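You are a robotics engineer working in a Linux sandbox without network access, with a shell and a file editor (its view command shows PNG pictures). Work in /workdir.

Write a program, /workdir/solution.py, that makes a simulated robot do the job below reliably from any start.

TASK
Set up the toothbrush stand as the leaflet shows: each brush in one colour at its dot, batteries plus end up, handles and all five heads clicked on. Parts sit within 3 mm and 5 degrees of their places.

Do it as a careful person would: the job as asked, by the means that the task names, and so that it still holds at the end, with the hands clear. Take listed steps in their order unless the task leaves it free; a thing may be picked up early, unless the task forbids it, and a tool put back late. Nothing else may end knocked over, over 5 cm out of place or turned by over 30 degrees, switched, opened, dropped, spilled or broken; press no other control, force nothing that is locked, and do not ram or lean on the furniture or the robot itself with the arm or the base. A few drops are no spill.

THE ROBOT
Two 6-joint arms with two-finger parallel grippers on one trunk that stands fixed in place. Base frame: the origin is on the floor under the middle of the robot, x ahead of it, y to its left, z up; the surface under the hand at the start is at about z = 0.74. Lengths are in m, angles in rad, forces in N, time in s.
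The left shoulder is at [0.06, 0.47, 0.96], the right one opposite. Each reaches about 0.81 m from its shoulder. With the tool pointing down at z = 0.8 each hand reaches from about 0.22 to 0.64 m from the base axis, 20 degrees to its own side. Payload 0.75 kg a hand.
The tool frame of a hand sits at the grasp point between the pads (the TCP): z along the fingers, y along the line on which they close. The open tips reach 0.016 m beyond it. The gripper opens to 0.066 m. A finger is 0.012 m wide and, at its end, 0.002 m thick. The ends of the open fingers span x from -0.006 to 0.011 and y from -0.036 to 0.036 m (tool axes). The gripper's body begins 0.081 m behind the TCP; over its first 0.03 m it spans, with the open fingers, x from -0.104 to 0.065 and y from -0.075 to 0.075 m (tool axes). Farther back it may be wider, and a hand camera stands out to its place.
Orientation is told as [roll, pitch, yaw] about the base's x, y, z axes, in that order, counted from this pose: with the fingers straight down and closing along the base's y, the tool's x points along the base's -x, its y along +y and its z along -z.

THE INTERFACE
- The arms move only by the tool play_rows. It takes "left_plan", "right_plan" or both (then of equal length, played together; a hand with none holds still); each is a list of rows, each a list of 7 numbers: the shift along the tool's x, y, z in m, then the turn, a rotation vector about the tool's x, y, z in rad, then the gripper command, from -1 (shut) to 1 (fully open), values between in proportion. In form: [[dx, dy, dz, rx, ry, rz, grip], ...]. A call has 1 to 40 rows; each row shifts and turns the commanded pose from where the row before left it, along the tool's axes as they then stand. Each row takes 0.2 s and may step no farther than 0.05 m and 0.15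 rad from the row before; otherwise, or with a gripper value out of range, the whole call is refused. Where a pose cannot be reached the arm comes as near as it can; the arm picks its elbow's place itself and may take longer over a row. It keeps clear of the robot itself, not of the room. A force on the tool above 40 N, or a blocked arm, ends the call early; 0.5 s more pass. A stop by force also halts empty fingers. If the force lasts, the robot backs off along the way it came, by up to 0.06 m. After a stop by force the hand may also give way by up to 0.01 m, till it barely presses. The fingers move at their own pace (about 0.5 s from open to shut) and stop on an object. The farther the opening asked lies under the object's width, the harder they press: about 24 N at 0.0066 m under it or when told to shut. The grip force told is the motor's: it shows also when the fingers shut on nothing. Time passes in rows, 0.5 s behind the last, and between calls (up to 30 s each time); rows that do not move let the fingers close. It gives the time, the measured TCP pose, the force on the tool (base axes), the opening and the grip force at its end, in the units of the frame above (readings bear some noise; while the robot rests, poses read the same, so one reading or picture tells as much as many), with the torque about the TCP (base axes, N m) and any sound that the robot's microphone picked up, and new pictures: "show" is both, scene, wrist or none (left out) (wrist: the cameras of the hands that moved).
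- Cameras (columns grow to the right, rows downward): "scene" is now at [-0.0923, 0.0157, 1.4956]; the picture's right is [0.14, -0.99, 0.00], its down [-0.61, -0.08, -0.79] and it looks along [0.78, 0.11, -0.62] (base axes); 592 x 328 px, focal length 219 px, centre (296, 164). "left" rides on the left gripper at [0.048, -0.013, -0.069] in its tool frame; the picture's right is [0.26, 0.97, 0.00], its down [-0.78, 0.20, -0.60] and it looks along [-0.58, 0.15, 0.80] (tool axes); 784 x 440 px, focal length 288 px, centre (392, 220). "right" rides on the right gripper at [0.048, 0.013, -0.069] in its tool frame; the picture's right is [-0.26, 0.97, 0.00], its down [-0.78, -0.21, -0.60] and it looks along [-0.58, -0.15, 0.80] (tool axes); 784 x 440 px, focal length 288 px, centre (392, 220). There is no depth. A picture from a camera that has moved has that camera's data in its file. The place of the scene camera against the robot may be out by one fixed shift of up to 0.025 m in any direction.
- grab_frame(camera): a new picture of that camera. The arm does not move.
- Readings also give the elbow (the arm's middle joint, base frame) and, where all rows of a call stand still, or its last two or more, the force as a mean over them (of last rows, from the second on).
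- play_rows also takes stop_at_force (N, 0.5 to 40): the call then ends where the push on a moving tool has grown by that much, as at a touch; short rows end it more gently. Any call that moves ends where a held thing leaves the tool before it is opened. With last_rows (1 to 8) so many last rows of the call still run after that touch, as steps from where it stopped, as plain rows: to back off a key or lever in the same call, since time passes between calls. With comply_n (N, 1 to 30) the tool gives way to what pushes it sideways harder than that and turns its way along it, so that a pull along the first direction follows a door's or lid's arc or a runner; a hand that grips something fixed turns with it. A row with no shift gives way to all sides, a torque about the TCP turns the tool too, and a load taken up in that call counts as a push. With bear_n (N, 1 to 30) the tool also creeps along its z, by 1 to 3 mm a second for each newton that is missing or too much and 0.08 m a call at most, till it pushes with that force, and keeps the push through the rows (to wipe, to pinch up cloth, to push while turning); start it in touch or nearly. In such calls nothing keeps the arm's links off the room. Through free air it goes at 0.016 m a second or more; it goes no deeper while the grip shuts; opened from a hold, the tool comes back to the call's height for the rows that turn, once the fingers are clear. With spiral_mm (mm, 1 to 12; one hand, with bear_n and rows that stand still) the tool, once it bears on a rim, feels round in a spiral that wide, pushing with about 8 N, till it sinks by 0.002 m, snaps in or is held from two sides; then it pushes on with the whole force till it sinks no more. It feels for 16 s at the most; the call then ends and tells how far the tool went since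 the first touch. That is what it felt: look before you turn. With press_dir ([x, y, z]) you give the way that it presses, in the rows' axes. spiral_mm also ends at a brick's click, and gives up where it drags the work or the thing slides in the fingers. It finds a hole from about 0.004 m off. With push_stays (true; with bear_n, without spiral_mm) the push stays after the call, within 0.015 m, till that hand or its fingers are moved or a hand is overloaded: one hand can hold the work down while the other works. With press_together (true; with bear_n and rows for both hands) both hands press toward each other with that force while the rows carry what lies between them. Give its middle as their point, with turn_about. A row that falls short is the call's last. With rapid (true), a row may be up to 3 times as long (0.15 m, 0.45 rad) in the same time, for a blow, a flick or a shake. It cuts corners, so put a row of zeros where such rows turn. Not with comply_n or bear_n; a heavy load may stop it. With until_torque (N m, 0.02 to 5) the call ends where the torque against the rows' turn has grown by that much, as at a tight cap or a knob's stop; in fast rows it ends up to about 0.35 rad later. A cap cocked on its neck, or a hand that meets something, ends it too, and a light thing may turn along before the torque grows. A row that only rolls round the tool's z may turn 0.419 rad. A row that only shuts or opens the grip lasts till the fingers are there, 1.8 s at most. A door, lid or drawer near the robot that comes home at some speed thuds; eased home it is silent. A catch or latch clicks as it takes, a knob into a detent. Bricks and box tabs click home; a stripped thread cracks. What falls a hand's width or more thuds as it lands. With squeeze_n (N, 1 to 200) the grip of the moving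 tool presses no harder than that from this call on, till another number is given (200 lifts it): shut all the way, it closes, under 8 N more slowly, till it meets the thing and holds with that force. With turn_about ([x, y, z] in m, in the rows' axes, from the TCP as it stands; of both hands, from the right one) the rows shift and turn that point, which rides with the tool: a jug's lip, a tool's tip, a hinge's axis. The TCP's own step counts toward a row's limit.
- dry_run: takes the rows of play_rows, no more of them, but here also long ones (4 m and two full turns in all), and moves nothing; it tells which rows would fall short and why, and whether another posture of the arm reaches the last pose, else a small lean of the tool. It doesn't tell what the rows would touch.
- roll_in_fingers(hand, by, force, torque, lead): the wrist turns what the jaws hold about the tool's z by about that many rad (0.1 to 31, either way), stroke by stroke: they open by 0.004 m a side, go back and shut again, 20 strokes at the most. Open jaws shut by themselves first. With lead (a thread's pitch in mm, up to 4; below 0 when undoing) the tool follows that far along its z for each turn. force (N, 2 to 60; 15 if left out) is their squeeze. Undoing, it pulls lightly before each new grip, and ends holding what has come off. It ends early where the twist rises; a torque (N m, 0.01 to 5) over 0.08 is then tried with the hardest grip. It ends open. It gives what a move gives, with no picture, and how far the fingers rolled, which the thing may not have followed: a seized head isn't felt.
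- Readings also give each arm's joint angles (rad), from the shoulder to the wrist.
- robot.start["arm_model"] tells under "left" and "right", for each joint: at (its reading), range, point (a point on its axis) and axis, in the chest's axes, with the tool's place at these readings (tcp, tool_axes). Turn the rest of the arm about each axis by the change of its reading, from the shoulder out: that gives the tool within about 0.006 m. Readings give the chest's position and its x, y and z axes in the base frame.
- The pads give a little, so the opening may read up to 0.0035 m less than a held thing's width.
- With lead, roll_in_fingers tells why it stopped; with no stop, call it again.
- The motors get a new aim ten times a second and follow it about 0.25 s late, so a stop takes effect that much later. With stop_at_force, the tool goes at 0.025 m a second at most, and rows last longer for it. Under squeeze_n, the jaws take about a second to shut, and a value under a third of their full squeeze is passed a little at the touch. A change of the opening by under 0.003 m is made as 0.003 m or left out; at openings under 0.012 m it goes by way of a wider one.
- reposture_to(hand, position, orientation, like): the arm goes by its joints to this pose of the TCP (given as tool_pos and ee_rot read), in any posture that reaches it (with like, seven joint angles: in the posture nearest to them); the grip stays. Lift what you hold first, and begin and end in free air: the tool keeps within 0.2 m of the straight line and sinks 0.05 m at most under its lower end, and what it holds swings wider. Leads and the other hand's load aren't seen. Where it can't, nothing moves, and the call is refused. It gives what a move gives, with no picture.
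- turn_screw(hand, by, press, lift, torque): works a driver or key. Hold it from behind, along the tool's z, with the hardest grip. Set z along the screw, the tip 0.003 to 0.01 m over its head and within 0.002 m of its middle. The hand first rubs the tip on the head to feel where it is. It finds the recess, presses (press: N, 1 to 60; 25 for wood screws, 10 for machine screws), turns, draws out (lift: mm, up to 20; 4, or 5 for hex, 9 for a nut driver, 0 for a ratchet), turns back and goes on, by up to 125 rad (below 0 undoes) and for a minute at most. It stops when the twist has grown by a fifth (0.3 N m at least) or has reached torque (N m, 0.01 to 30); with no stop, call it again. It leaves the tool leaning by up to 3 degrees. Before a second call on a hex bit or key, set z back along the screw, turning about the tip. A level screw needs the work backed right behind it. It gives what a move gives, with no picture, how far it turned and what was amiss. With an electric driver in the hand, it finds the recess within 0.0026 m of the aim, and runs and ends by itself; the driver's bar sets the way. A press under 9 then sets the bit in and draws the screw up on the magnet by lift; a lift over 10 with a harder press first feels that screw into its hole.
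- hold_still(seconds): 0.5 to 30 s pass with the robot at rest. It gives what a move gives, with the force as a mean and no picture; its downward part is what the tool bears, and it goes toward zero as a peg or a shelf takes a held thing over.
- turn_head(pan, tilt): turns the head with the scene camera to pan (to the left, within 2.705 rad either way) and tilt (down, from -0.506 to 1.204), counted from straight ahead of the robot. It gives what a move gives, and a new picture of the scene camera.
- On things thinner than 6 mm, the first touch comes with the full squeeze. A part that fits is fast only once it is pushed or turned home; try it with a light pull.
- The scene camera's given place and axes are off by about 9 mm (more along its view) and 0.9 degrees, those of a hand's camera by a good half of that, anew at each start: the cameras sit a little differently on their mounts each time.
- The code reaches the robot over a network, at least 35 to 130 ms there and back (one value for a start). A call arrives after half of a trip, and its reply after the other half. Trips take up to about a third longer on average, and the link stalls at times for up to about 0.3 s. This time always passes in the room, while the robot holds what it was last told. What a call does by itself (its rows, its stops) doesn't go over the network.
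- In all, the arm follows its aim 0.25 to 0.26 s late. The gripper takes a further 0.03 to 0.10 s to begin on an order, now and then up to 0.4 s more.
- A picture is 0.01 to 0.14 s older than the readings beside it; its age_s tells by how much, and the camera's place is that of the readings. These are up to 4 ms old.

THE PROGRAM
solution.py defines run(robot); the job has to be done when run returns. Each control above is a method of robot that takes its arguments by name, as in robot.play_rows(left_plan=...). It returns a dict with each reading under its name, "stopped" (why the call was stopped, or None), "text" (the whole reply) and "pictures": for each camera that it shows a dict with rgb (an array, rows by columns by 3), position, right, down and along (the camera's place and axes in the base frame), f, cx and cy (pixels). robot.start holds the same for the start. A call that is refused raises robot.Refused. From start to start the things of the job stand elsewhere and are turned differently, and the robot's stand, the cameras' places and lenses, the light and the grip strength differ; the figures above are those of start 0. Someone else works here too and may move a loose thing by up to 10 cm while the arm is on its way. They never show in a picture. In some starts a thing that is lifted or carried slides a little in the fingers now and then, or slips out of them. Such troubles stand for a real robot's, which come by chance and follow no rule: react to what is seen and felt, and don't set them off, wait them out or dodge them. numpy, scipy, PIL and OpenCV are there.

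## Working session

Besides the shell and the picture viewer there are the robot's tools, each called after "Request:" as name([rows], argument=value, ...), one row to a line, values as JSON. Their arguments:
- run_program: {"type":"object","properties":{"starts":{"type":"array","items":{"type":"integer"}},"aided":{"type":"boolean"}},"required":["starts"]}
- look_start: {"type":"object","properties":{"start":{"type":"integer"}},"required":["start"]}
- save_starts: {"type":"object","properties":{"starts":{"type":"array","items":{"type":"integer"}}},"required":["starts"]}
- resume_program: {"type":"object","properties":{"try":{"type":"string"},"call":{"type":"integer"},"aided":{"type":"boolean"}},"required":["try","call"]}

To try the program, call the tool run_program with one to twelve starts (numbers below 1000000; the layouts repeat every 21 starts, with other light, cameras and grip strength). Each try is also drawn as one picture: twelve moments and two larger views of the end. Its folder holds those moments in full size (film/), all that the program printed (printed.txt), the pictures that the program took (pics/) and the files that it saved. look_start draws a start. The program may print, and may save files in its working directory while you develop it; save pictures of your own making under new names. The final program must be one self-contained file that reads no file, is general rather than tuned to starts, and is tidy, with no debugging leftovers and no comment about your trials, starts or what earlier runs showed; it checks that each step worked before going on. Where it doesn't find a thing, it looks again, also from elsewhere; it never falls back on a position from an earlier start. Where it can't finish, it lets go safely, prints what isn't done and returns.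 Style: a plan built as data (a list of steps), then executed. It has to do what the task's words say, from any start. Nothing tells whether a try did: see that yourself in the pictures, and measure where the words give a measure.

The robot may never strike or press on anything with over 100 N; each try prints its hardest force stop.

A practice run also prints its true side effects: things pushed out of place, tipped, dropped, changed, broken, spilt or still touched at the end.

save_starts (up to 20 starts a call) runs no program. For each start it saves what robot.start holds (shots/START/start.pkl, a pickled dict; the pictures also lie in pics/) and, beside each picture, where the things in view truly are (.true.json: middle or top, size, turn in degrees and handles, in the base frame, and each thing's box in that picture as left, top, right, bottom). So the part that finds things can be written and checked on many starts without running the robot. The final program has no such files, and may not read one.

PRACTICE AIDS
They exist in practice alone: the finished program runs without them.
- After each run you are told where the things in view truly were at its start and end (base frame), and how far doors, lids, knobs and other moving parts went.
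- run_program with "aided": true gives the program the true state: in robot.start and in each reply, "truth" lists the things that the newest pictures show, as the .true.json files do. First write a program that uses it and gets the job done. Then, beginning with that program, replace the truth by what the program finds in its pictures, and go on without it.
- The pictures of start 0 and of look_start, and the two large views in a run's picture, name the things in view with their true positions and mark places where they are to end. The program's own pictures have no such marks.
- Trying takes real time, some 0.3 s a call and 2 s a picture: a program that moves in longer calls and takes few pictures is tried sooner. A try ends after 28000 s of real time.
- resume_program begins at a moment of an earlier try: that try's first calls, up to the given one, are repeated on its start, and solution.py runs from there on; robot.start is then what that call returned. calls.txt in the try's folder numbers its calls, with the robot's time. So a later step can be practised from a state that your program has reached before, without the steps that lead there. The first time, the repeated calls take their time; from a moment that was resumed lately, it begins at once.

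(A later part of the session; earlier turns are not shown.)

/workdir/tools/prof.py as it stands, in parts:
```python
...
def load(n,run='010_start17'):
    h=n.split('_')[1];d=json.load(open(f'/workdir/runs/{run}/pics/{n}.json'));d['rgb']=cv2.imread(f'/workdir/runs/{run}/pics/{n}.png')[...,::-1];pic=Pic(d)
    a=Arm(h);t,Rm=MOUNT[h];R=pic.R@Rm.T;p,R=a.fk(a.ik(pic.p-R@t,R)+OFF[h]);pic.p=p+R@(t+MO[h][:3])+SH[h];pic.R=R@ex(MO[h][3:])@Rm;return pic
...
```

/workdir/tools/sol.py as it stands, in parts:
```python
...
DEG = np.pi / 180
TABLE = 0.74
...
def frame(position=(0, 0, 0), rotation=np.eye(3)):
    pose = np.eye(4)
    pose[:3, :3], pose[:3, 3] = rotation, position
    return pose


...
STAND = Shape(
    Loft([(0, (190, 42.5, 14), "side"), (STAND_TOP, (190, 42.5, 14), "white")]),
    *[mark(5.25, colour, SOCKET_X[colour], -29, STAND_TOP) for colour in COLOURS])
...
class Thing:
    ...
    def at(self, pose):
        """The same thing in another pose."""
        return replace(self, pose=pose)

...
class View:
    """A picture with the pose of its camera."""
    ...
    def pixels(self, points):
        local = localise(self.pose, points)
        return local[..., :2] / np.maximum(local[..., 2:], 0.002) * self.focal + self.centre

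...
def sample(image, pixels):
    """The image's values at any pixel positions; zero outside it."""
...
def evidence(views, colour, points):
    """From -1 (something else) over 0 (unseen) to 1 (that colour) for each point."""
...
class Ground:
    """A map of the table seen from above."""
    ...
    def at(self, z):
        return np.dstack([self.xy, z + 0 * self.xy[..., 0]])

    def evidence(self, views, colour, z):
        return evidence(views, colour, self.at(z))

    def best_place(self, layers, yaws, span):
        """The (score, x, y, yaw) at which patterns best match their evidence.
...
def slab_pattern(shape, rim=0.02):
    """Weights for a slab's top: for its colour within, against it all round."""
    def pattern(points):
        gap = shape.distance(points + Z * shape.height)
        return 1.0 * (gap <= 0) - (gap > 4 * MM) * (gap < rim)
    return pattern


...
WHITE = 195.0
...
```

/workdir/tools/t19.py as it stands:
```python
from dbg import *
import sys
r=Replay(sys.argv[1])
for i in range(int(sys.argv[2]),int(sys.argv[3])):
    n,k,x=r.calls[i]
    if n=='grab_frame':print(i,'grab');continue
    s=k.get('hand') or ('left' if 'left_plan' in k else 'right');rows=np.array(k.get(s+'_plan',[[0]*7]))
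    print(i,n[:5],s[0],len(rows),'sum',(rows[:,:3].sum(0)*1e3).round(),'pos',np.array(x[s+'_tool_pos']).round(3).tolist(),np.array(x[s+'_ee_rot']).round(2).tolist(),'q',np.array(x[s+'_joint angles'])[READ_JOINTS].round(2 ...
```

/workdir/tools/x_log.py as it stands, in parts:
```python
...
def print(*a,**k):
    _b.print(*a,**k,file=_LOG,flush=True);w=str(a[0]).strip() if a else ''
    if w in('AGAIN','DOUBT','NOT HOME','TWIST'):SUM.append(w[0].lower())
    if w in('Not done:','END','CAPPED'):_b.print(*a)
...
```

View /workdir/view/a.png

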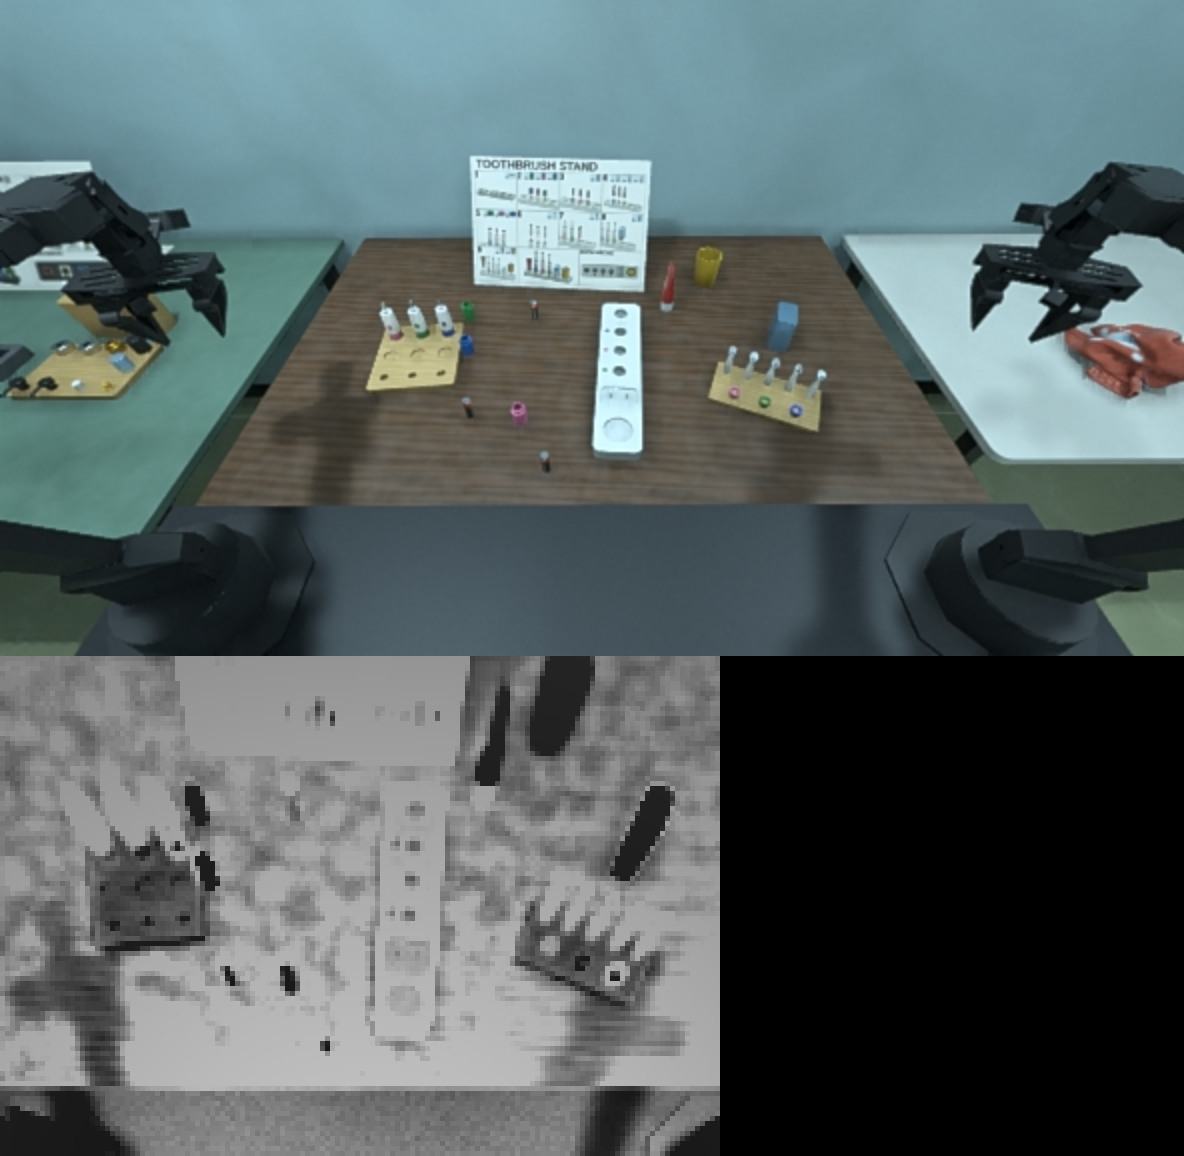

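```bash
cd /workdir/tools && cat > t41.py <<'E'
from dbg import *
import re,os
from PIL import Image
def scene(f):
    j=json.load(open(f[:-4]+'.json'));picture=dict(j,rgb=np.array(Image.open(f).convert('RGB')))
    axes = np.array([picture["right"], picture["down"], picture["along"]]).T
    return View(picture, frame(picture["position"], Rotation.from_matrix(axes).as_matrix()), np.ones(3) * WHITE)
if __name__=='__main__':
  for d in sorted(glob.glob('/workdir/runs/0[23]*')):
    fs=sorted(glob.glob(d+'/pics/00[1-9]_scene.png'))
    if not fs:continue
    view=scene(fs[0]);ground = Ground((0.1, 0.9), (-0.55, 0.6), 0.008)
    white = ground.evidence([view], "white", TABLE + 0.02)
    b=ground.best_place([(white, slab_pattern(STAND, 0.035))], np.arange(0, 180, 4) * DEG, 0.24)
    rgb=sample(view.raw,view.pixels(ground.at(TABLE)[20:])).reshape(-1,3).astype(float)
    top=rgb[rgb.min(1)>=np.percentile(rgb.min(1),96)]
    wh=''
    try:
        N=pickle.load(open(d+'/log.pkl','rb'))[2][1];wh=np.unique(np.array([n[6] for n in N]).round(),axis=0).astype(int).tolist()
    except Exception as e:pass
    print(d[-12:],np.array(b).round(2),'med',np.median(rgb,0),'top',np.median(top,0),wh)
E
python t41.py
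```

```text
/021_start21 [ 0.39  0.58 -0.05  1.54] med [95. 70. 52.] top [215. 210. 196.] []
/021_start22 [0.41 0.51 0.08 2.93] med [105.  82.  66.] top [232. 237. 237.] 
/021_start24 [ 0.42  0.47 -0.13  0.56] med [97. 74. 58.] top [218. 219. 211.] 
/021_start25 [0.48 0.51 0.16 0.07] med [97. 77. 60.] top [225. 233. 224.] 
/021_start29 [0.43 0.51 0.06 3.07] med [97. 77. 62.] top [225. 234. 231.] 
/021_start30 [0.48 0.48 0.2  0.56] med [111.  83.  65.] top [239. 234. 229.] [[221, 225, 214], [253, 260, 248]]
/021_start32 [0.56 0.39 0.   0.91] med [105.  76.  55.] top [239.  228.5 209. ] [[228, 229, 213], [243, 234, 216]]
/021_start35 [0.32 0.56 0.04 1.54] med [95. 76. 60.] top [214. 223. 216.] [[238, 241, 229], [247, 248, 234]]
/021_start38 [0.47 0.48 0.07 0.28] med [101.  79.  62.] top [234.5 240.  232. ] 
/021_start40 [0.31 0.5  0.11 1.54] med [95. 78. 65.] top [219. 233. 237.] 
/026_start21 [ 0.39  0.58 -0.05  1.54] med [95. 70. 52.] top [215. 210. 196.] [[231, 225, 209], [238, 210, 186]]
/026_start24 [ 0.42  0.47 -0.13  0.56] med [97. 74. 58.] top [218. 219. 211.] [[206, 211, 204], [230, 232, 220]]
/026_start26 [ 0.48  0.55 -0.01  0.07] med [87. 65. 48.] top [208. 206. 189.] [[204, 204, 185], [247, 228, 200]]
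/026_start30 [0.48 0.48 0.2  0.56] med [111.  84.  65.] top [239. 234. 229.] [[221, 225, 214], [253, 260, 248]]
/026_start32 [0.56 0.39 0.   0.91] med [105.  76.  55.] top [239. 229. 209.] [[228, 229, 213], [243, 234, 216]]
/026_start35 [0.32 0.56 0.04 1.54] med [95. 76. 60.] top [213. 223. 216.] [[242, 245, 233], [245, 245, 232]]
s/028_start1 [0.52 0.48 0.08 2.86] med [107.  78.  59.] top [243. 236. 220.] [[215, 224, 215], [224, 220, 207]]
/028_start10 [0.44 0.56 0.01 2.3 ] med [96. 74. 53.] top [219. 219. 201.] [[207, 215, 203], [219, 229, 211]]
/028_start18 [ 0.51  0.48 -0.01  0.7 ] med [105.  77.  56.] top [236. 229. 212.] [[222, 222, 206], [225, 213, 191]]
/028_start26 [ 0.48  0.55 -0.01  0.07] med [87. 65. 48.] top [208. 206. 189.] [[205, 204, 186], [247, 228, 200]]
s/028_start3 [ 0.4   0.48 -0.13  0.56] med [103.  80.  62.] top [222. 226. 220.] [[249, 258, 260], [254, 272, 264]]
/028_start30 [0.48 0.48 0.2  0.56] med [111.  84.  65.] top [239. 234. 229.] [[221, 225, 214], [253, 260, 248]]
/028_start35 [0.32 0.56 0.04 1.54] med [95. 76. 60.] top [214. 223. 216.] [[242, 245, 233], [245, 245, 232]]
s/028_start7 [0.44 0.59 0.11 0.  ] med [98. 75. 55.] top [225. 227. 210.] [[190, 196, 186], [215, 221, 207]]
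/029_start42 [ 0.32  0.64 -0.06  1.54] med [115.  85.  61.] top [243. 240. 220.] [[237, 233, 211], [239, 237, 217]]
/029_start44 [0.41 0.53 0.25 1.54] med [90. 67. 48.] top [212. 207. 187.] [[227, 215, 189], [230, 216, 187]]
/029_start46 [0.46 0.5  0.18 0.07] med [95. 73. 56.] top [219. 220. 208.] [[199, 202, 193], [238, 236, 219]]
/029_start48 [ 0.47  0.52 -0.05  2.93] med [105.  81.  61.] top [233. 238. 224.] [[210, 217, 205], [243, 238, 216]]
/029_start50 [0.5  0.49 0.07 3.07] med [106.  81.  62.] top [237. 237. 228.] [[222, 224, 209], [227, 231, 224]]
/029_start51 [0.44 0.48 0.22 0.56] med [105.  84.  65.] top [237.  243.  233.5] [[202, 212, 202], [215, 226, 218]]
/029_start53 [ 0.48  0.4  -0.01  0.91] med [131. 100.  77.] top [255. 255. 254.] [[211, 238, 242], [243, 251, 242]]
/029_start54 [ 0.54  0.47 -0.05  3.07] med [100.  78.  58.] top [226. 232. 215.] [[232, 230, 212], [249, 254, 235]]
/029_start55 [0.49 0.53 0.09 3.07] med [117.  87.  65.] top [254. 252. 240.] [[220, 223, 212], [249, 250, 233]]
/029_start57 [0.44 0.42 0.13 2.09] med [104.  80.  61.] top [236. 238. 225.] [[223, 230, 229], [251, 249, 232]]
/029_start58 [ 0.5   0.5  -0.02  0.  ] med [103.  81.  61.] top [234. 240. 225.] [[205, 201, 184], [228, 233, 222]]
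/029_start59 [0.54 0.48 0.07 0.28] med [129.  96.  67.] top [255. 255. 240.] [[250, 260, 251], [265, 253, 229]]
/030_start62 [0.39 0.51 0.2  1.54] med [102.  77.  58.] top [231. 229. 213.] [[210, 210, 195], [232, 233, 217]]
/030_start65 [0.33 0.17 0.26 1.54] med [126.  99.  78.] top [255. 255. 254.] []
/030_start66 [ 0.52  0.45 -0.13  0.56] med [126.  93.  67.] top [254. 254. 243.] [[266, 252, 225], [287, 280, 247]]
/030_start67 [0.5  0.53 0.17 0.07] med [104.  79.  58.] top [241. 237. 218.] [[232, 235, 220], [254, 258, 240]]
/030_start70 [0.24 0.55 0.09 3.07] med [103.  91.  75.] top [224. 252. 254.] [[228, 236, 226], [268, 273, 255]]
/030_start72 [0.51 0.45 0.19 0.56] med [102.  80.  64.] top [216. 220. 219.] [[226, 230, 229], [257, 261, 248]]
/030_start75 [ 0.53  0.49 -0.05  3.07] med [94. 70. 51.] top [215. 211. 196.] [[234, 238, 220], [252, 250, 230]]
/030_start80 [0.52 0.49 0.06 0.28] med [103.  76.  54.] top [236. 231. 208.] [[225, 226, 209], [233, 233, 208]]
/031_start63 [ 0.42  0.59 -0.05  1.61] med [124.  89.  64.] top [254. 249. 228.] [[249, 247, 233], [256, 257, 235]]
/031_start64 [0.43 0.47 0.07 2.86] med [107.  85.  66.] top [240. 247. 239.] [[210, 230, 232], [225, 236, 232]]
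/031_start68 [ 0.47  0.55 -0.02  0.07] med [113.  86.  64.] top [240. 240. 229.] [[251, 259, 245], [253, 261, 252]]
/031_start69 [ 0.55  0.51 -0.06  2.93] med [117.  85.  58.] top [251. 245. 217.] [[253, 252, 234], [259, 256, 227]]
/031_start71 [0.47 0.5  0.07 3.07] med [105.  82.  63.] top [239. 244. 233.] [[233, 242, 228], [239, 240, 224]]
/031_start73 [0.36 0.56 0.03 2.23] med [126. 100.  80.] top [255. 255. 255.] [[226, 226, 222], [257, 259, 252]]
/031_start74 [0.52 0.41 0.01 0.91] med [122.  90.  64.] top [255. 254. 238.] [[261, 250, 220], [275, 268, 238]]
/031_start76 [0.52 0.5  0.1  3.07] med [114.  84.  61.] top [254. 251. 230.] [[215, 209, 188], [217, 216, 194]]
/031_start77 [0.33 0.53 0.04 1.54] med [96. 75. 58.] top [218. 221. 212.] [[205, 210, 196], [229, 233, 216]]
/031_start78 [0.37 0.42 0.13 2.09] med [95. 73. 56.] top [229. 232. 224.] [[223, 227, 217], [239, 235, 221]]
/031_start83 [0.42 0.51 0.19 1.54] med [136. 103.  71.] top [255. 255. 241.] [[247, 248, 223], [266, 262, 231]]
/031_start86 [0.38 0.54 0.22 1.54] med [139. 107.  82.] top [255. 255. 253.] [[237, 237, 228], [249, 262, 256]]
032_start100 [ 0.51  0.5  -0.04  0.  ] med [134.  98.  68.] top [253. 252. 240.] [[280, 270, 239], [299, 290, 251]]
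032_start102 [0.52 0.47 0.01 0.63] med [114.  84.  61.] top [230. 227. 216.] [[210, 205, 190], [262, 265, 240]]
032_start103 [0.45 0.5  0.11 1.54] med [103.  76.  56.] top [239. 234. 216.] [[199, 195, 179], [228, 222, 197]]
032_start108 [ 0.44  0.47 -0.11  0.56] med [101.  74.  54.] top [224. 219. 203.] [[211, 219, 208], [232, 223, 198]]
032_start110 [ 0.47  0.57 -0.01  0.07] med [106.  79.  60.] top [233. 230. 219.] [[251, 248, 231], [258, 262, 244]]
032_start114 [0.5  0.44 0.23 0.63] med [128. 101.  78.] top [255. 255. 255.] [[251, 251, 240], [258, 259, 247]]
032_start117 [0.15 0.24 0.22 1.54] med [92. 86. 74.] top [209. 246. 254.] []
032_start118 [0.49 0.56 0.11 3.07] med [104.  75.  54.] top [238. 228. 207.] [[241, 231, 210], [242, 238, 227]]
032_start120 [0.5  0.4  0.13 2.09] med [98. 74. 53.] top [230. 229. 205.] [[211, 222, 206], [265, 267, 240]]
032_start121 [ 0.48  0.5  -0.04  0.  ] med [93. 70. 52.] top [211. 211. 196.] [[223, 236, 225], [235, 240, 227]]
032_start123 [0.46 0.5  0.   0.7 ] med [114.  85.  63.] top [240. 240. 226.] [[258, 251, 230], [264, 247, 217]]
032_start124 [0.39 0.5  0.12 1.54] med [95. 77. 62.] top [223. 236. 231.] [[203, 235, 239], [244, 242, 227]]
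```

```bash
cd /workdir && grep -l "left the tool" runs/0[23]*/trace.txt runs/0[12]*/printed.txt 2>/dev/null; grep -c "SLIPPED" runs/03*/trace.txt | grep -v ":0"; cd tools; python t19.py 032_start108 976 993; grep -h "was stopped" ../runs/03[12]*/trace.txt | cut -c1-200
```

```text
runs/029_start48/trace.txt
runs/029_start55/trace.txt
runs/029_start57/trace.txt
runs/031_start68/trace.txt
runs/031_start76/trace.txt
runs/031_start77/trace.txt
runs/031_start83/trace.txt
runs/032_start102/trace.txt
runs/032_start108/trace.txt
runs/032_start114/trace.txt
runs/032_start118/trace.txt
runs/026_start26/printed.txt
runs/028_start7/printed.txt
runs/030_start62/trace.txt:6
runs/030_start66/trace.txt:3
runs/030_start67/trace.txt:11
runs/030_start70/trace.txt:13
runs/030_start72/trace.txt:3
runs/030_start75/trace.txt:11
runs/030_start80/trace.txt:25
runs/031_start63/trace.txt:2
runs/031_start64/trace.txt:1
runs/031_start71/trace.txt:1
runs/031_start73/trace.txt:1
runs/031_start74/trace.txt:1
runs/032_start100/trace.txt:1
runs/032_start102/trace.txt:2
runs/032_start114/trace.txt:1
976 play_ r 4 sum [-1.  0.  8.] pos [0.756, -0.41, 0.816] [-0.17, -0.65, 0.49] q [0.06, 1.04, 0.82, 0.16, 0.62, -0.48] F [-10.0, -0.0, 1.0] 58  
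977 grab
978 play_ r 6 sum [0. 0. 0.] pos [0.757, -0.409, 0.816] [-0.17, -0.65, 0.49] q [0.06, 1.04, 0.82, 0.16, 0.62, -0.47] F [-4.0, -2.0, 2.0] 39  
979 play_ r 8 sum [-29.  -8. -30.] pos [0.757, -0.41, 0.834] [-0.17, -0.65, 0.48] q [0.06, 1.02, 0.81, 0.14, 0.66, -0.44] F [4.0, 0.0, -4.0] 39  
980 play_ r 3 sum [-12.  -3. -16.] pos [0.756, -0.409, 0.853] [-0.17, -0.65, 0.48] q [0.06, 0.99, 0.8, 0.14, 0.7, -0.44] F [1.0, 0.0, -3.0] 39  
981 grab
982 play_ r 34 sum [-194.  530.   -3.] pos [0.758, -0.413, 0.937] [-0.17, -0.65, 0.45] q [0.06, 0.94, 0.61, 0.08, 0.93, -0.36] F [-1.0, -0.0, -2.0] 20  stopped in row 7 (right hand): the held thing left the tool; the commanded pose is now the
983 play_ r 4 sum [-15.  -2. -15.] pos [0.76, -0.413, 0.946] [-0.18, -0.66, 0.45] q [0.06, 0.94, 0.58, 0.08, 0.94, -0.35] F [3.0, -0.0, -2.0] 0  
984 play_ r 9 sum [ -8.  -4. -11.] pos [0.759, -0.414, 0.974] [-0.18, -0.67, 0.44] q [0.06, 0.94, 0.5, 0.07, 1.01, -0.33] F [-8.0, -0.0, -2.0] 0  
985 play_ r 4 sum [-14.  -2. -17.] pos [0.76, -0.413, 0.983] [-0.18, -0.68, 0.44] q [0.06, 0.94, 0.48, 0.07, 1.03, -0.33] F [-1.0, -0.0, -1.0] 0  
986 play_ r 8 sum [ -3.  -4. -46.] pos [0.733, -0.419, 1.02] [-0.18, -0.7, 0.44] q [0.05, 0.74, 0.72, 0.09, 0.97, -0.35] F [12.0, 1.0, 2.0] 0  
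987 play_ r 14 sum [ 373. -111. -161.] pos [0.326, -0.561, 1.054] [-0.1, -0.05, -0.21] q [-0.26, -0.29, 1.9, -0.1, 1.48, -0.04] F [3.0, -1.0, 1.0] 0  
988 repos r 1 sum [0. 0. 0.] pos [0.329, -0.561, 1.04] [-0.11, 0.01, -0.2] q [-0.25, -0.24, 1.91, -0.11, 1.49, -0.04] F [-1.0, 0.0, 0.0] 0  
989 play_ r 9 sum [-193.  152.  126.] pos [0.547, -0.424, 0.943] [-0.16, -0.61, 0.31] q [0.11, 0.16, 1.9, -0.1, 0.46, -0.08] F [-1.0, 1.0, 2.0] 0  
990 play_ r 2 sum [0. 0. 0.] pos [0.547, -0.424, 0.943] [-0.16, -0.61, 0.31] q [0.11, 0.16, 1.9, -0.1, 0.46, -0.08] F [-3.0, -0.0, 1.0] 66  
991 grab
992 play_ r 13 sum [-90.  43.  74.] pos [0.601, -0.331, 0.902] [-0.04, -0.3, 1.48] q [0.15, 0.7, 1.06, 0.3, 1.27, -1.4] F [-6.0, -1.0, -1.0] 66  
TROUBLE Stopped('the left hand was stopped: stopped in row 20 (left hand): the held thing left the tool; the commanded pose is now the measured one') 150
END call 1359 t2597 cpu209 <left hand was stopped: stopped in row 20> 9aaa 10nnaa 15aa 16a
TROUBLE Stopped('the left hand was stopped: stopped in row 40 (left hand): the held thing left the tool; the commanded pose is now the measured one') 111
END call 1339 t2475 cpu209 <left hand was stopped: stopped in row 40> 4<fingers did not get round the battery>a 9<fingers did not get round the blue ring> 10a 15a 17a 18d 19aa
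TROUBLE Stopped('the left hand was stopped: stopped in row 28 (left hand): the held thing left the tool; the commanded pose is now the measured one') 142
END call 1619 t3106 cpu222 <left hand was stopped: stopped in row 28> 1a 4a 5aa 8aaaaaaaa<green handle did not go in> 9aaa 10a 15aaaa
TROUBLE Stopped('the left hand was stopped: stopped in row 11 (left hand): the held thing left the tool; the commanded pose is now the measured one') 142
END call 1225 t2342 cpu205 <left hand was stopped: stopped in row 11> 10a 15aaaad
TROUBLE Stopped('the left hand was stopped: stopped in row 27 (left hand): the held thing left the tool; the commanded pose is now the measured one') 114
END call 1349 t2641 cpu241 <left hand was stopped: stopped in row 27> 0aaa 1aaa 4a 5a 16a 18a
TROUBLE Stopped('the right hand was stopped: stopped in row 7 (right hand): the held thing left the tool; the commanded pose is now the measured one') 983
END call 1419 t2619 cpu233  1a 5a 17<right hand was stopped: stopped in row 7><hood is not where it was><ay to bring the hood to its place> 18annnaaaaaaa<tube did not go in><tube is not where it was>a
TROUBLE Stopped('the left hand was stopped: stopped in row 21 (left hand): the held thing left the tool; the commanded pose is now the measured one') 141
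END call 1179 t2220 cpu189 <left hand was stopped: stopped in row 21> 10a
TROUBLE Stopped('the left hand was stopped: stopped in row 40 (left hand): the held thing left the tool; the commanded pose is now the measured one') 114
END call 1180 t2257 cpu202 <left hand was stopped: stopped in row 40> 3a 5a 8<fingers did not get round the green hand>
```

View /workdir/runs/032_start108/film.png

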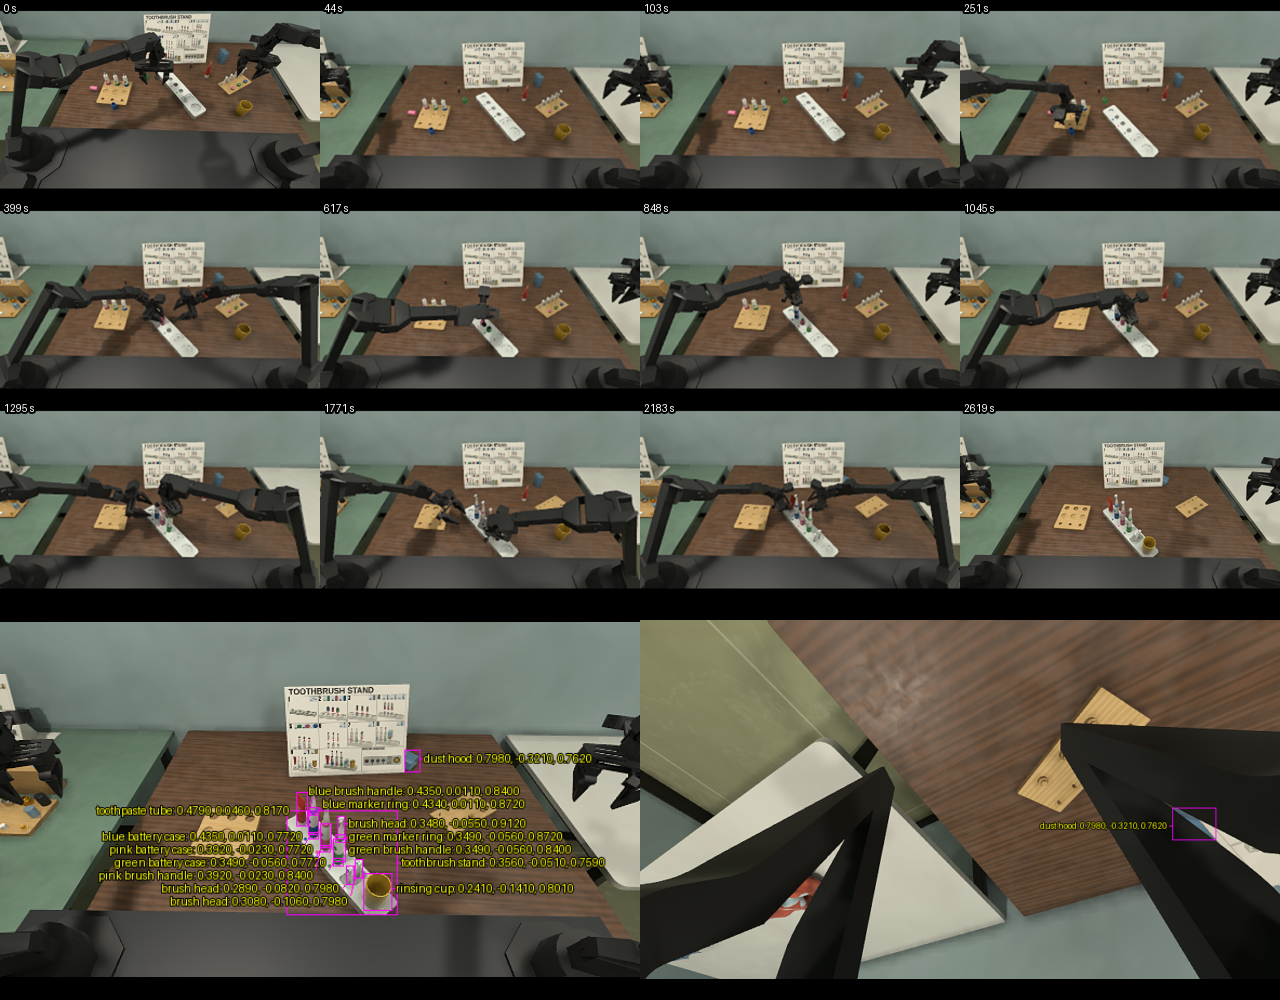

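```bash
cd /workdir && for f in runs/029_start48/trace.txt runs/029_start55/trace.txt runs/029_start57/trace.txt runs/026_start26/printed.txt runs/028_start7/printed.txt; do echo == $f; grep -E "STEP|left the tool|TROUBLE|drag " $f | grep -B1 -A3 "left the tool" | cut -c1-170; done; grep -h "is not where" runs/0[23]*/trace.txt | grep TROUBLE | cut -c1-80 | sort | uniq -c | sort -rn | head -30; cd tools; python t19.py 032_start114 134 146; python t19.py 032_start102 108 118
```

```text
== runs/029_start48/trace.txt
drag 0.7 [  0.39  -0.06 167.  ] [((-17.5, 0), 7)] []
TROUBLE Stopped('the right hand was stopped: stopped in row 6 (right hand): the held thing left the tool; the commanded pose is now the measured one') 116
drag -0.4 [  0.39  -0.06 166.28] [] []
STEP case blue blue case [('left', 1.5, 40, 26)] call 134 t243 cpu47
STEP case pink pink case [('left', 0.9, 24, 26)] call 178 t330 cpu49
== runs/029_start55/trace.txt
drag 1.2 [ 0.4   0.04 16.59] [((-128, 0), 9)] []
TROUBLE Stopped('the left hand was stopped: stopped in row 26 (left hand): the held thing left the tool; the commanded pose is now the measured one') 115
drag 0.8 [0.4  0.04 9.86] [((-17.5, 0), 5)] []
drag -0.5 [ 0.4   0.04 10.95] [] []
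STEP case blue blue case [('left', 1.5, 40, 26)] call 162 t338 cpu67
== runs/029_start57/trace.txt
STEP tube tube tube [('right', 0.8, 32, 26), ('right', 1.0, 24, 26)] call 1233 t2390 cpu296
TROUBLE Stopped('the right hand was stopped: stopped in row 8 (right hand): the held thing left the tool; the commanded pose is now the measured one') 1252
TROUBLE Stopped('the right hand was stopped: stopped in row 3 (right hand): the held thing left the tool; the commanded pose is now the measured one') 1262
TROUBLE Lost('the tube is not where it was') 1264
TROUBLE DeadEnd('no way to bring the tube to its place') 1274
STEP cup cup cup [('left', 0.1, 24, 56)] call 1274 t2488 cpu301
== runs/026_start26/printed.txt
TROUBLE Trouble('the left hand did not get to where it was sent') 833
TROUBLE Stopped('the left hand was stopped: stopped in row 13 (left hand): the held thing left the tool; the commanded pose is now the measured one') 835
TROUBLE Lost('the blue case is not where it was') 837
STEP head hood head [('right', 0.1, 16, 13)] call 845 t2148 cpu282
STEP hood hood hood [('right', 0.3, 32, 40)] call 913 t2283 cpu291
== runs/028_start7/printed.txt
drag 1.0 [  0.38   0.01 207.85] [((181.4, 0), 9), ((146, -34.6), 5)] []
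TROUBLE Stopped('the left hand was stopped: stopped in row 34 (left hand): the held thing left the tool; the commanded pose is now the measured one') 118
drag 0.5 [   0.38    0.01 -150.99] [((146, -34.6), 7)] []
TROUBLE Stopped('the left hand was stopped: stopped in row 21 (left hand): the held thing left the tool; the commanded pose is now the measured one') 152
drag 0.4 [   0.37    0.01 -153.48] [((-17.5, 0), 4)] []
drag -1.1 [   0.37    0.01 -152.8 ] [] []
STEP case blue blue case [('left', 0.8, 24, 26)] call 201 t445 cpu83
      1 TROUBLE Lost('the tube is not where it was') 1265
      1 TROUBLE Lost('the tube is not where it was') 1264
      1 TROUBLE Lost('the tube is not where it was') 1200
      1 TROUBLE Lost('the stand is not where it was') 1367
      1 TROUBLE Lost('the stand is not where it was') 1306
      1 TROUBLE Lost('the stand is not where it was') 1177
      1 TROUBLE Lost('the stand is not where it was') 1115
      1 TROUBLE Lost('the stand is not where it was') 1058
      1 TROUBLE Lost('the pink case is not where it was') 221
      1 TROUBLE Lost('the peg board is not where it was') 923
      1 TROUBLE Lost('the hood is not where it was') 985
      1 TROUBLE Lost('the head is not where it was') 966
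      1 TROUBLE Lost('the head is not where it was') 795
      1 TROUBLE Lost('the head is not where it was') 1134
      1 TROUBLE Lost('the head is not where it was') 1079
      1 TROUBLE Lost('the green case is not where it was') 200
      1 TROUBLE Lost('the green case is not where it was') 197
      1 TROUBLE Lost('the cup is not where it was') 1342
      1 TROUBLE Lost('the cup is not where it was') 1335
      1 TROUBLE Lost('the cup is not where it was') 1297
      1 TROUBLE Lost('the cup is not where it was') 1108
      1 TROUBLE Lost('the blue case is not where it was') 137
      1 TROUBLE Lost('the battery is not where it was') 318
134 play_ l 5 sum [ 0. -0.  4.] pos [0.353, 0.099, 0.782] [0.03, -0.05, 0.5] q [0.92, 0.68, 1.52, -0.06, 0.96, 1.46] F [-0.0, 1.0, 3.0] 32  
135 play_ l 5 sum [ 0. -0.  4.] pos [0.353, 0.099, 0.778] [0.03, -0.04, 0.5] q [0.92, 0.68, 1.52, -0.06, 0.96, 1.46] F [-2.0, 1.0, 2.0] 32  
136 play_ l 6 sum [0. 0. 0.] pos [0.353, 0.1, 0.778] [0.03, -0.05, 0.5] q [0.92, 0.68, 1.52, -0.06, 0.96, 1.46] F [-2.0, 2.0, 7.0] 17  
137 play_ l 34 sum [ 137. -109.  -20.] pos [0.317, -0.012, 0.789] [-0.02, -0.04, 0.64] q [1.1, 0.87, 1.1, -0.04, 1.16, 1.75] F [-2.0, 4.0, 0.0] 0  stopped in row 21 (left hand): the held thing left the tool; the commanded pose is now the
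138 play_ l 4 sum [  1.  -6. -13.] pos [0.319, -0.014, 0.792] [-0.03, -0.04, 0.64] q [1.1, 0.87, 1.09, -0.05, 1.15, 1.75] F [-1.0, 0.0, -2.0] 0  
139 play_ l 3 sum [0. 0. 0.] pos [0.318, -0.015, 0.792] [-0.03, -0.04, 0.64] q [1.1, 0.87, 1.09, -0.04, 1.15, 1.75] F [3.0, -4.0, -2.0] 24  
140 play_ l 6 sum [ -2.  -4. -49.] pos [0.319, -0.015, 0.837] [-0.04, -0.04, 0.65] q [1.1, 0.8, 1.07, -0.04, 1.24, 1.75] F [1.0, -2.0, -3.0] 24  
141 play_ l 3 sum [ 0. -1.  2.] pos [0.321, -0.016, 0.839] [-0.04, -0.04, 0.65] q [1.1, 0.8, 1.06, -0.05, 1.24, 1.75] F [2.0, -3.0, -1.0] 24  
142 play_ l 8 sum [ -2.  -3. -49.] pos [0.32, -0.016, 0.884] [-0.06, -0.04, 0.65] q [1.1, 0.74, 1.03, -0.05, 1.32, 1.76] F [0.0, -1.0, -4.0] 24  
143 play_ l 20 sum [-252.  470. -131.] pos [0.32, 0.554, 1.042] [0.03, 0.0, 0.24] q [-0.29, -0.28, 1.93, -0.03, 1.5, -0.05] F [4.0, 1.0, 1.0] 24  
144 repos l 1 sum [0. 0. 0.] pos [0.322, 0.553, 1.036] [0.05, 0.03, 0.24] q [-0.27, -0.26, 1.93, -0.05, 1.5, -0.03] F [-3.0, 0.0, -2.0] 24  
145 play_ l 16 sum [-331. -419.   28.] pos [0.422, 0.097, 0.947] [0.04, 0.24, -1.14] q [0.84, 0.85, 0.64, -0.11, 1.88, -0.32] F [-7.0, 7.0, -2.0] 24  
108 play_ l 6 sum [ 2. -0.  4.] pos [0.44, -0.006, 0.78] [0.03, -0.41, -0.98] q [0.9, 0.87, 1.22, 0.01, 0.64, -0.08] F [0.0, 0.0, 2.0] 47  
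109 play_ l 6 sum [0. 0. 0.] pos [0.441, -0.007, 0.78] [0.03, -0.42, -0.98] q [0.9, 0.87, 1.22, 0.0, 0.64, -0.08] F [-2.0, 3.0, 8.0] 31  
110 play_ l 32 sum [ -34. -142.   -7.] pos [0.35, -0.096, 0.792] [0.02, -0.45, -0.99] q [1.12, 0.93, 1.06, -0.12, 0.72, 0.21] F [0.0, -2.0, 1.0] 0  stopped in row 27 (left hand): the held thing left the tool; the commanded pose is now the
111 play_ l 4 sum [-13.  -1. -13.] pos [0.351, -0.096, 0.793] [0.02, -0.45, -0.99] q [1.12, 0.93, 1.05, -0.12, 0.72, 0.21] F [0.0, -0.0, -3.0] 0  
112 play_ l 3 sum [0. 0. 0.] pos [0.351, -0.098, 0.796] [0.02, -0.46, -0.99] q [1.12, 0.92, 1.05, -0.12, 0.72, 0.21] F [3.0, -5.0, -3.0] 39  
113 play_ l 7 sum [-25.  -0. -44.] pos [0.352, -0.098, 0.842] [0.02, -0.47, -0.98] q [1.12, 0.85, 1.03, -0.11, 0.8, 0.2] F [0.0, -1.0, -3.0] 39  
114 play_ l 3 sum [-0.  1.  0.] pos [0.353, -0.1, 0.844] [0.02, -0.47, -0.98] q [1.12, 0.85, 1.02, -0.11, 0.8, 0.2] F [3.0, -6.0, -2.0] 39  
115 play_ l 8 sum [ -1.  -1. -45.] pos [0.342, -0.086, 0.888] [0.01, -0.48, -0.98] q [1.13, 0.72, 1.12, -0.11, 0.83, 0.21] F [4.0, -8.0, -1.0] 39  
116 play_ l 22 sum [ 269.  645. -207.] pos [0.329, 0.55, 1.044] [-0.02, -0.02, 0.23] q [-0.3, -0.27, 1.92, 0.03, 1.48, -0.08] F [3.0, 1.0, 1.0] 39  
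117 repos l 1 sum [0. 0. 0.] pos [0.329, 0.549, 1.038] [0.0, 0.0, 0.23] q [-0.28, -0.25, 1.92, 0.0, 1.48, -0.05] F [-2.0, 0.0, -0.0] 39  
```

```bash
cd /workdir && grep -A28 "STEP tube tube tube" runs/029_start57/trace.txt | cut -c1-190; cd tools; python t19.py 029_start57 1244 1266; cd ..; awk '/^MARK 18 /,/^MARK 19 /' runs/032_start108/trace.txt | sed 's/  \[[0-9]*\]\(held\|stand\|seated\|side\|base\).*//' | grep -v '^$' | cut -c1-170 | head -60
```

```text
STEP tube tube tube [('right', 0.8, 32, 26), ('right', 1.0, 24, 26)] call 1233 t2390 cpu296
  [1235]pre tube m0.78/0.78 n161 [-1.2 -3.3  3.1] [ 0.1  0.3 -0. ]
  [1238]pre tube m0.86/0.84 n161 [-1.1  0.   1.1] [ 0.2  0.5 -0. ]
  [1242]pre tube m0.88/0.88 n214 [-0.9 -0.6  0.8] [-0.1  0.9 -0. ]
 at [ 0.56 -0.09 -1.83]
  [1244]pre tube m0.89/0.88 n210 [-1.3 -0.2 -0.1] [-0.1  0.9 -0. ]
 at [-1.48 -1.3  -1.77]
 grip [ 0.2 -0.1  0.5  0.5 -1.1 -0.5] 26.4 8.3
 lift [2.8, 0.8, -3.3] [-1.02  0.55 -4.35]
  [1248]held tube m0.85/0.83 n208 [-0.7  0.8  8. ] [-0.7  3.   0.4]
  [1250]held tube m0.23/0.29 n126 [-1.7 -0.2 -6.9] [ 0.4  0.4 -0.3]
  [1250]slip tube m0.19/0.21 n185 [ 2.9 -2.5 -3.5] [-0.6 13.6  0.5]
  [1250]slip tube m0.19/0.20 n178 [ 22.9  -0.6 -28.7] [-1.5 58.4  3.3]
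TROUBLE Stopped('the right hand was stopped: stopped in row 8 (right hand): the held thing left the tool; the commanded pose is now the measured one') 1252
  [1257]held tube m0.13/0.00 n95 [ 4.1 -3.9 -9.2] [-2.  -7.7  1.3]
  [1257]slip tube m0.16/0.00 n138 [ 7.4 -2.9  0. ] [-4.3 -9.4  3.1]
  [1257]slip tube m0.21/0.00 n91 [-43.2   0.  -10.9] [ -0.  -72.8  -0. ]
TROUBLE Stopped('the right hand was stopped: stopped in row 3 (right hand): the held thing left the tool; the commanded pose is now the measured one') 1262
TROUBLE Lost('the tube is not where it was') 1264
  [1273]pre tube m0.91/0.91 n68 [-0.7 -0.7  7.6] [ 1.5 -3.  -1. ]
 inks [0.045, np.float32(0.12092107)]
TROUBLE DeadEnd('no way to bring the tube to its place') 1274
MARK 19 1274
STEP cup cup cup [('left', 0.1, 24, 56)] call 1274 t2488 cpu301
  [1277]pre cup m0.80/0.80 n117 [-1.7 -0.  -1.7] [-0.3  1.3 -0.2]
  [1281]pre cup m0.78/0.78 n144 [-0.5  0.2 -0.8] [-0.2  1.1  0. ]
 at [0.29 0.53 1.04]
 grip [ 0.6 -0.8  0.3 -5.  -0.1 -6.8] 56.1 8.1
 lift [1.7, -1.1, -3.5] [-0.68  0.81 -4.77]
1244 grab
1245 play_ r 6 sum [0. 0. 0.] pos [0.608, -0.142, 0.784] [0.01, -0.51, 0.82] q [0.49, 0.93, 1.1, 0.28, 0.65, -0.52] F [4.0, 2.0, -0.0] 26  
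1246 play_ r 8 sum [-16.  -2. -21.] pos [0.608, -0.142, 0.801] [0.0, -0.51, 0.82] q [0.49, 0.9, 1.09, 0.26, 0.68, -0.51] F [3.0, 1.0, -3.0] 26  
1247 play_ r 3 sum [-10.  -0. -17.] pos [0.609, -0.142, 0.82] [0.0, -0.51, 0.82] q [0.49, 0.87, 1.08, 0.25, 0.72, -0.49] F [2.0, 2.0, -3.0] 26  
1248 grab
1249 play_ r 37 sum [  4. 328.  47.] pos [0.301, -0.03, 0.815] [0.02, -0.59, 1.94] q [0.87, 0.58, 1.7, 0.82, 0.74, -1.66] F [-1.0, -1.0, 10.0] 26  
1250 grab
1251 play_ r 17 sum [ 9. -0. 14.] pos [0.3, -0.032, 0.798] [0.04, -0.58, 1.92] q [0.87, 0.62, 1.7, 0.84, 0.73, -1.68] F [1.0, -0.0, 2.0] 9  stopped in row 8 (right hand): the held thing left the tool; the commanded pose is now the
1252 play_ r 4 sum [-10.  -6. -10.] pos [0.302, -0.031, 0.799] [0.03, -0.59, 1.93] q [0.87, 0.62, 1.7, 0.84, 0.73, -1.69] F [-0.0, 0.0, -4.0] 9  
1253 play_ r 8 sum [-27.  -3. -39.] pos [0.304, -0.029, 0.848] [0.01, -0.6, 1.94] q [0.87, 0.52, 1.69, 0.77, 0.79, -1.6] F [0.0, 0.0, -4.0] 9  
1254 play_ r 27 sum [ 335. -321. -346.] pos [0.324, -0.554, 1.041] [-0.01, -0.0, -0.34] q [-0.3, -0.27, 1.92, -0.01, 1.49, 0.04] F [3.0, -0.0, 1.0] 9  
1255 repos r 1 sum [0. 0. 0.] pos [0.322, -0.556, 1.034] [-0.04, 0.04, -0.35] q [-0.29, -0.24, 1.92, -0.04, 1.5, 0.06] F [-1.0, 0.0, -2.0] 9  
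1256 play_ r 38 sum [-291.  126.  291.] pos [0.229, -0.127, 0.808] [0.07, -0.59, 3.1] q [0.9, 0.62, 1.66, 0.43, 1.31, -2.43] F [1.0, 0.0, 2.0] 9  
1257 grab
1258 play_ r 15 sum [ 9. -1. 14.] pos [0.233, -0.128, 0.798] [0.05, -0.58, 3.09] q [0.89, 0.64, 1.67, 0.44, 1.28, -2.45] F [2.0, -1.0, 16.0] 8  
1259 play_ r 15 sum [-1.  1.  5.] pos [0.221, -0.127, 0.792] [0.07, -0.6, 3.1] q [0.91, 0.65, 1.68, 0.45, 1.28, -2.45] F [-2.0, -0.0, 14.0] 8  
1260 play_ r 15 sum [ 2.  2. -1.] pos [0.225, -0.13, 0.788] [0.08, -0.59, 3.1] q [0.9, 0.66, 1.68, 0.44, 1.28, -2.45] F [-1.0, -2.0, 7.0] 8  
1261 play_ r 3 sum [ 1. -0.  0.] pos [0.227, -0.131, 0.784] [0.08, -0.59, 3.1] q [0.9, 0.67, 1.68, 0.44, 1.27, -2.46] F [-3.0, -0.0, 1.0] 0  stopped in row 3 (right hand): the held thing left the tool; the commanded pose is now the
1262 play_ r 3 sum [ 1. -3. -7.] pos [0.227, -0.131, 0.784] [0.08, -0.59, 3.1] q [0.9, 0.67, 1.67, 0.44, 1.27, -2.46] F [0.0, -1.0, -1.0] 0  
1263 play_ r 8 sum [-23.  -0. -41.] pos [0.231, -0.128, 0.83] [0.06, -0.58, 3.1] q [0.9, 0.57, 1.66, 0.42, 1.35, -2.42] F [1.0, 1.0, -2.0] 0  
1264 play_ r 3 sum [ 1. -0.  1.] pos [0.231, -0.128, 0.83] [0.06, -0.58, 3.1] q [0.9, 0.57, 1.66, 0.42, 1.35, -2.42] F [-1.0, -1.0, -2.0] 0  
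1265 play_ r 8 sum [ -0.   0. -48.] pos [0.256, -0.125, 0.867] [0.05, -0.57, 3.11] q [0.86, 0.54, 1.56, 0.4, 1.47, -2.4] F [-0.0, 1.0, -4.0] 0  
MARK 18 992
  [994]pre tube m0.84/0.87 n127 [-0.6 -1.9  4.6] [-0.  -0.4 -0.5]
 inks [np.float32(0.15483597), 0.045]
STEP tube tube tube [('right', 0.1, 24, 10), ('left', 1.1, 32, 26)] call 995 t1854 cpu166
  [998]pre tube m0.78/0.78 n124 [-5.  5.  7.] [-0.2 -0.4  0. ]
  [1000]pre tube m0.83/0.82 n136 [ 0.5 -0.5  0.7] [ 0.  -0.3  0. ]
  [1004]pre tube m0.75/0.74 n172 [ 1.2  0.2 -2.1] [ 0.5  0.1 -0.1]
 at [ 1.13 -1.37  2.61]
  [1006]pre tube m0.76/0.74 n183 [ 0.   0.2 -0.1] [ 0.2  0.  -0.1]
 at [ 0.66 -0.21  0.41]
 grip [ 1.3  0.2  0.3  4.9 -4.6 -0.3] 7.6 16.0
 lift [1.5, -0.1, -3.5] [-2.99 -1.92 -5.96]
 DETOUR 11 1.3
   6:7.1(1) [ 0.2 -0.2]   4:4.9(1) [-1.   0.3]   2:2.0(0) [-1.6 -0.8]   -0:1.4(-0) [-1.4 -0.3]   -2:-0.3(1) [-1.3 -0.4]   -4:-3.2(2) [-2.4  0. ]   -6:-3.2(4) [-2.3  0.1] 
  [1029]pre tube m0.76/0.80 n127 [ 3.4 -3.8  3.3] [-0.1  0.   1.3]
 inks [0.045, np.float32(0.013245679)]
STEP tube tube tube [('left', 1.1, 32, 26)] call 1030 t1923 cpu168
  [1035]pre tube m0.71/0.73 n161 [1.6 3.  0. ] [-0.8  0.4 -0. ]
  [1037]pre tube m0.74/0.76 n162 [-0.5 -0.9 -0.2] [-0.8  0.5 -0. ]
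  [1041]pre tube m0.70/0.79 n207 [1.4 3.6 2.9] [ 0.9 -0.2  0. ]
 at [ 0.29 -0.11 -4.32]
  [1043]pre tube m0.74/0.83 n213 [0.4 1.3 0.6] [ 1.2 -0.3  0. ]
 at [ 0.04 -1.5   0.08]
 grip [-1.   1.2 -0.1  1.1  1.8 -6.6] 24.8 15.9
 lift [2.8, -3.6, -3.2] [-0.01  1.13 -0.25]
 miss [  1.1    0.33 -21.05] [-0.8  0.3  0.3]
 spotter [ -28.99 -175.83   90.8 ] 0.97
 miss [  2.06  -2.55 -22.77] [-0.4  1.2  0.3]
 miss [  0.15   0.73 -15.17] [0.3 0.5 0.2]
 miss [  1.03  -0.75 -12.15] [-0.2 -0.1 -0.1]
 miss [  0.55   0.69 -15.2 ] [0.4 0.  0.1]
   10:10.1(1) [1.9 0.1]   6:8.4(2) [ 1.8 -0.2]   6:8.3(4) [ 1.9 -0.4]
 miss [ -1.93   0.34 -10.28] [-0.2 -0.3 -0.1]
 ENTRY tube [-1.9  0.3] -0.7
AGAIN
 miss [ -2.02  -1.23 -12.93] [-1.5 -0.3 -0.2]
 miss [  0.23   0.6  -13.99] [-0.3 -0.1  0. ]
   11:12.1(2) [0.1 0.3]   7:6.6(2) [-0.4  1. ]   6:5.9(1) [-0.4  1. ]
 miss [ 0.94 -1.23 -6.98] [ 0.3 -0.4 -0.2]
 ENTRY tube [ 0.9 -1.2] -4.1
   0N:5.4(2) [ 1.3 -0.1] 0.2    0N:5.6(2) [ 1.7 -1.1] 0.2    2N:1.7(2) [ 1.2 -0.7] 0.4    4N:1.8(8) [ 1.9 -1.7] 0.2 
 miss [-1.27 -0.22 -2.52] [-3.7 -1.7 -0.4]
NOT HOME
   0N:2.7(-2) [ 1.8 -0.3] 0.3    2N:2.7(0) [1.1 0.5] 0.3    4N:2.8(1) [0.8 0.8] 0.1    6N:2.7(11) [1.  0.7] 0.5    8N:2.1(14) [ 1.  -0.4] 0.7    12N:1.8(19) [ 1.3 -0.6] 0
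 miss [-0.95 -1.01 -2.55] [-3.5 -0.9 -1.2]
NOT HOME
   0N:3.3(2) [ 2.  -0.3] 0.1    2N:3.3(6) [ 2.  -0.1] 0.2    4N:3.2(9) [2.1 0. ] 0.3    6N:3.0(12) [ 2.  -0.2] 0.4    8N:2.3(14) [ 2.2 -0.8] 0.5    12N:2.1(17) [ 2.2 -0.8
 miss [-1.73  0.3  -2.76] [-2.9 -0.4 -1. ]
NOT HOME
AGAIN
 miss [ -2.75   0.03 -10.52] [ 1.2  0.4 -1.4]
 miss [  0.16  -0.24 -14.86] [ 0.8 -1.5  0.3]
 miss [ -0.93   3.55 -15.49] [ 7.6  1.4 -0. ]
  [1132]slip tube m0.56/0.57 n302 [-2.3  8.3  0. ] [19.8  5.   0.4]
   edges [(np.float64(0.65), 181), (np.float64(0.49), 69), (np.float64(0.75), 210), (np.float64(0.51), 92)]
 miss [  0.29  -0.6  -15.88] [ 1.5  0.6 -0.1]
  [1135]slip tube m0.55/0.57 n298 [-2.1  7.8  0.5] [19.7  4.9  0.3]
   edges [(np.float64(0.65), 176), (np.float64(0.57), 73), (np.float64(0.78), 207), (np.float64(0.58), 93)]
 miss [ -0.08  -0.63 -14.76] [-0.6 -0.3 -0. ]
   11:11.1(2) [0.4 0. ]   7:9.4(4) [-0.  -1.3]   6:9.1(4) [ 0.  -1.5]
```

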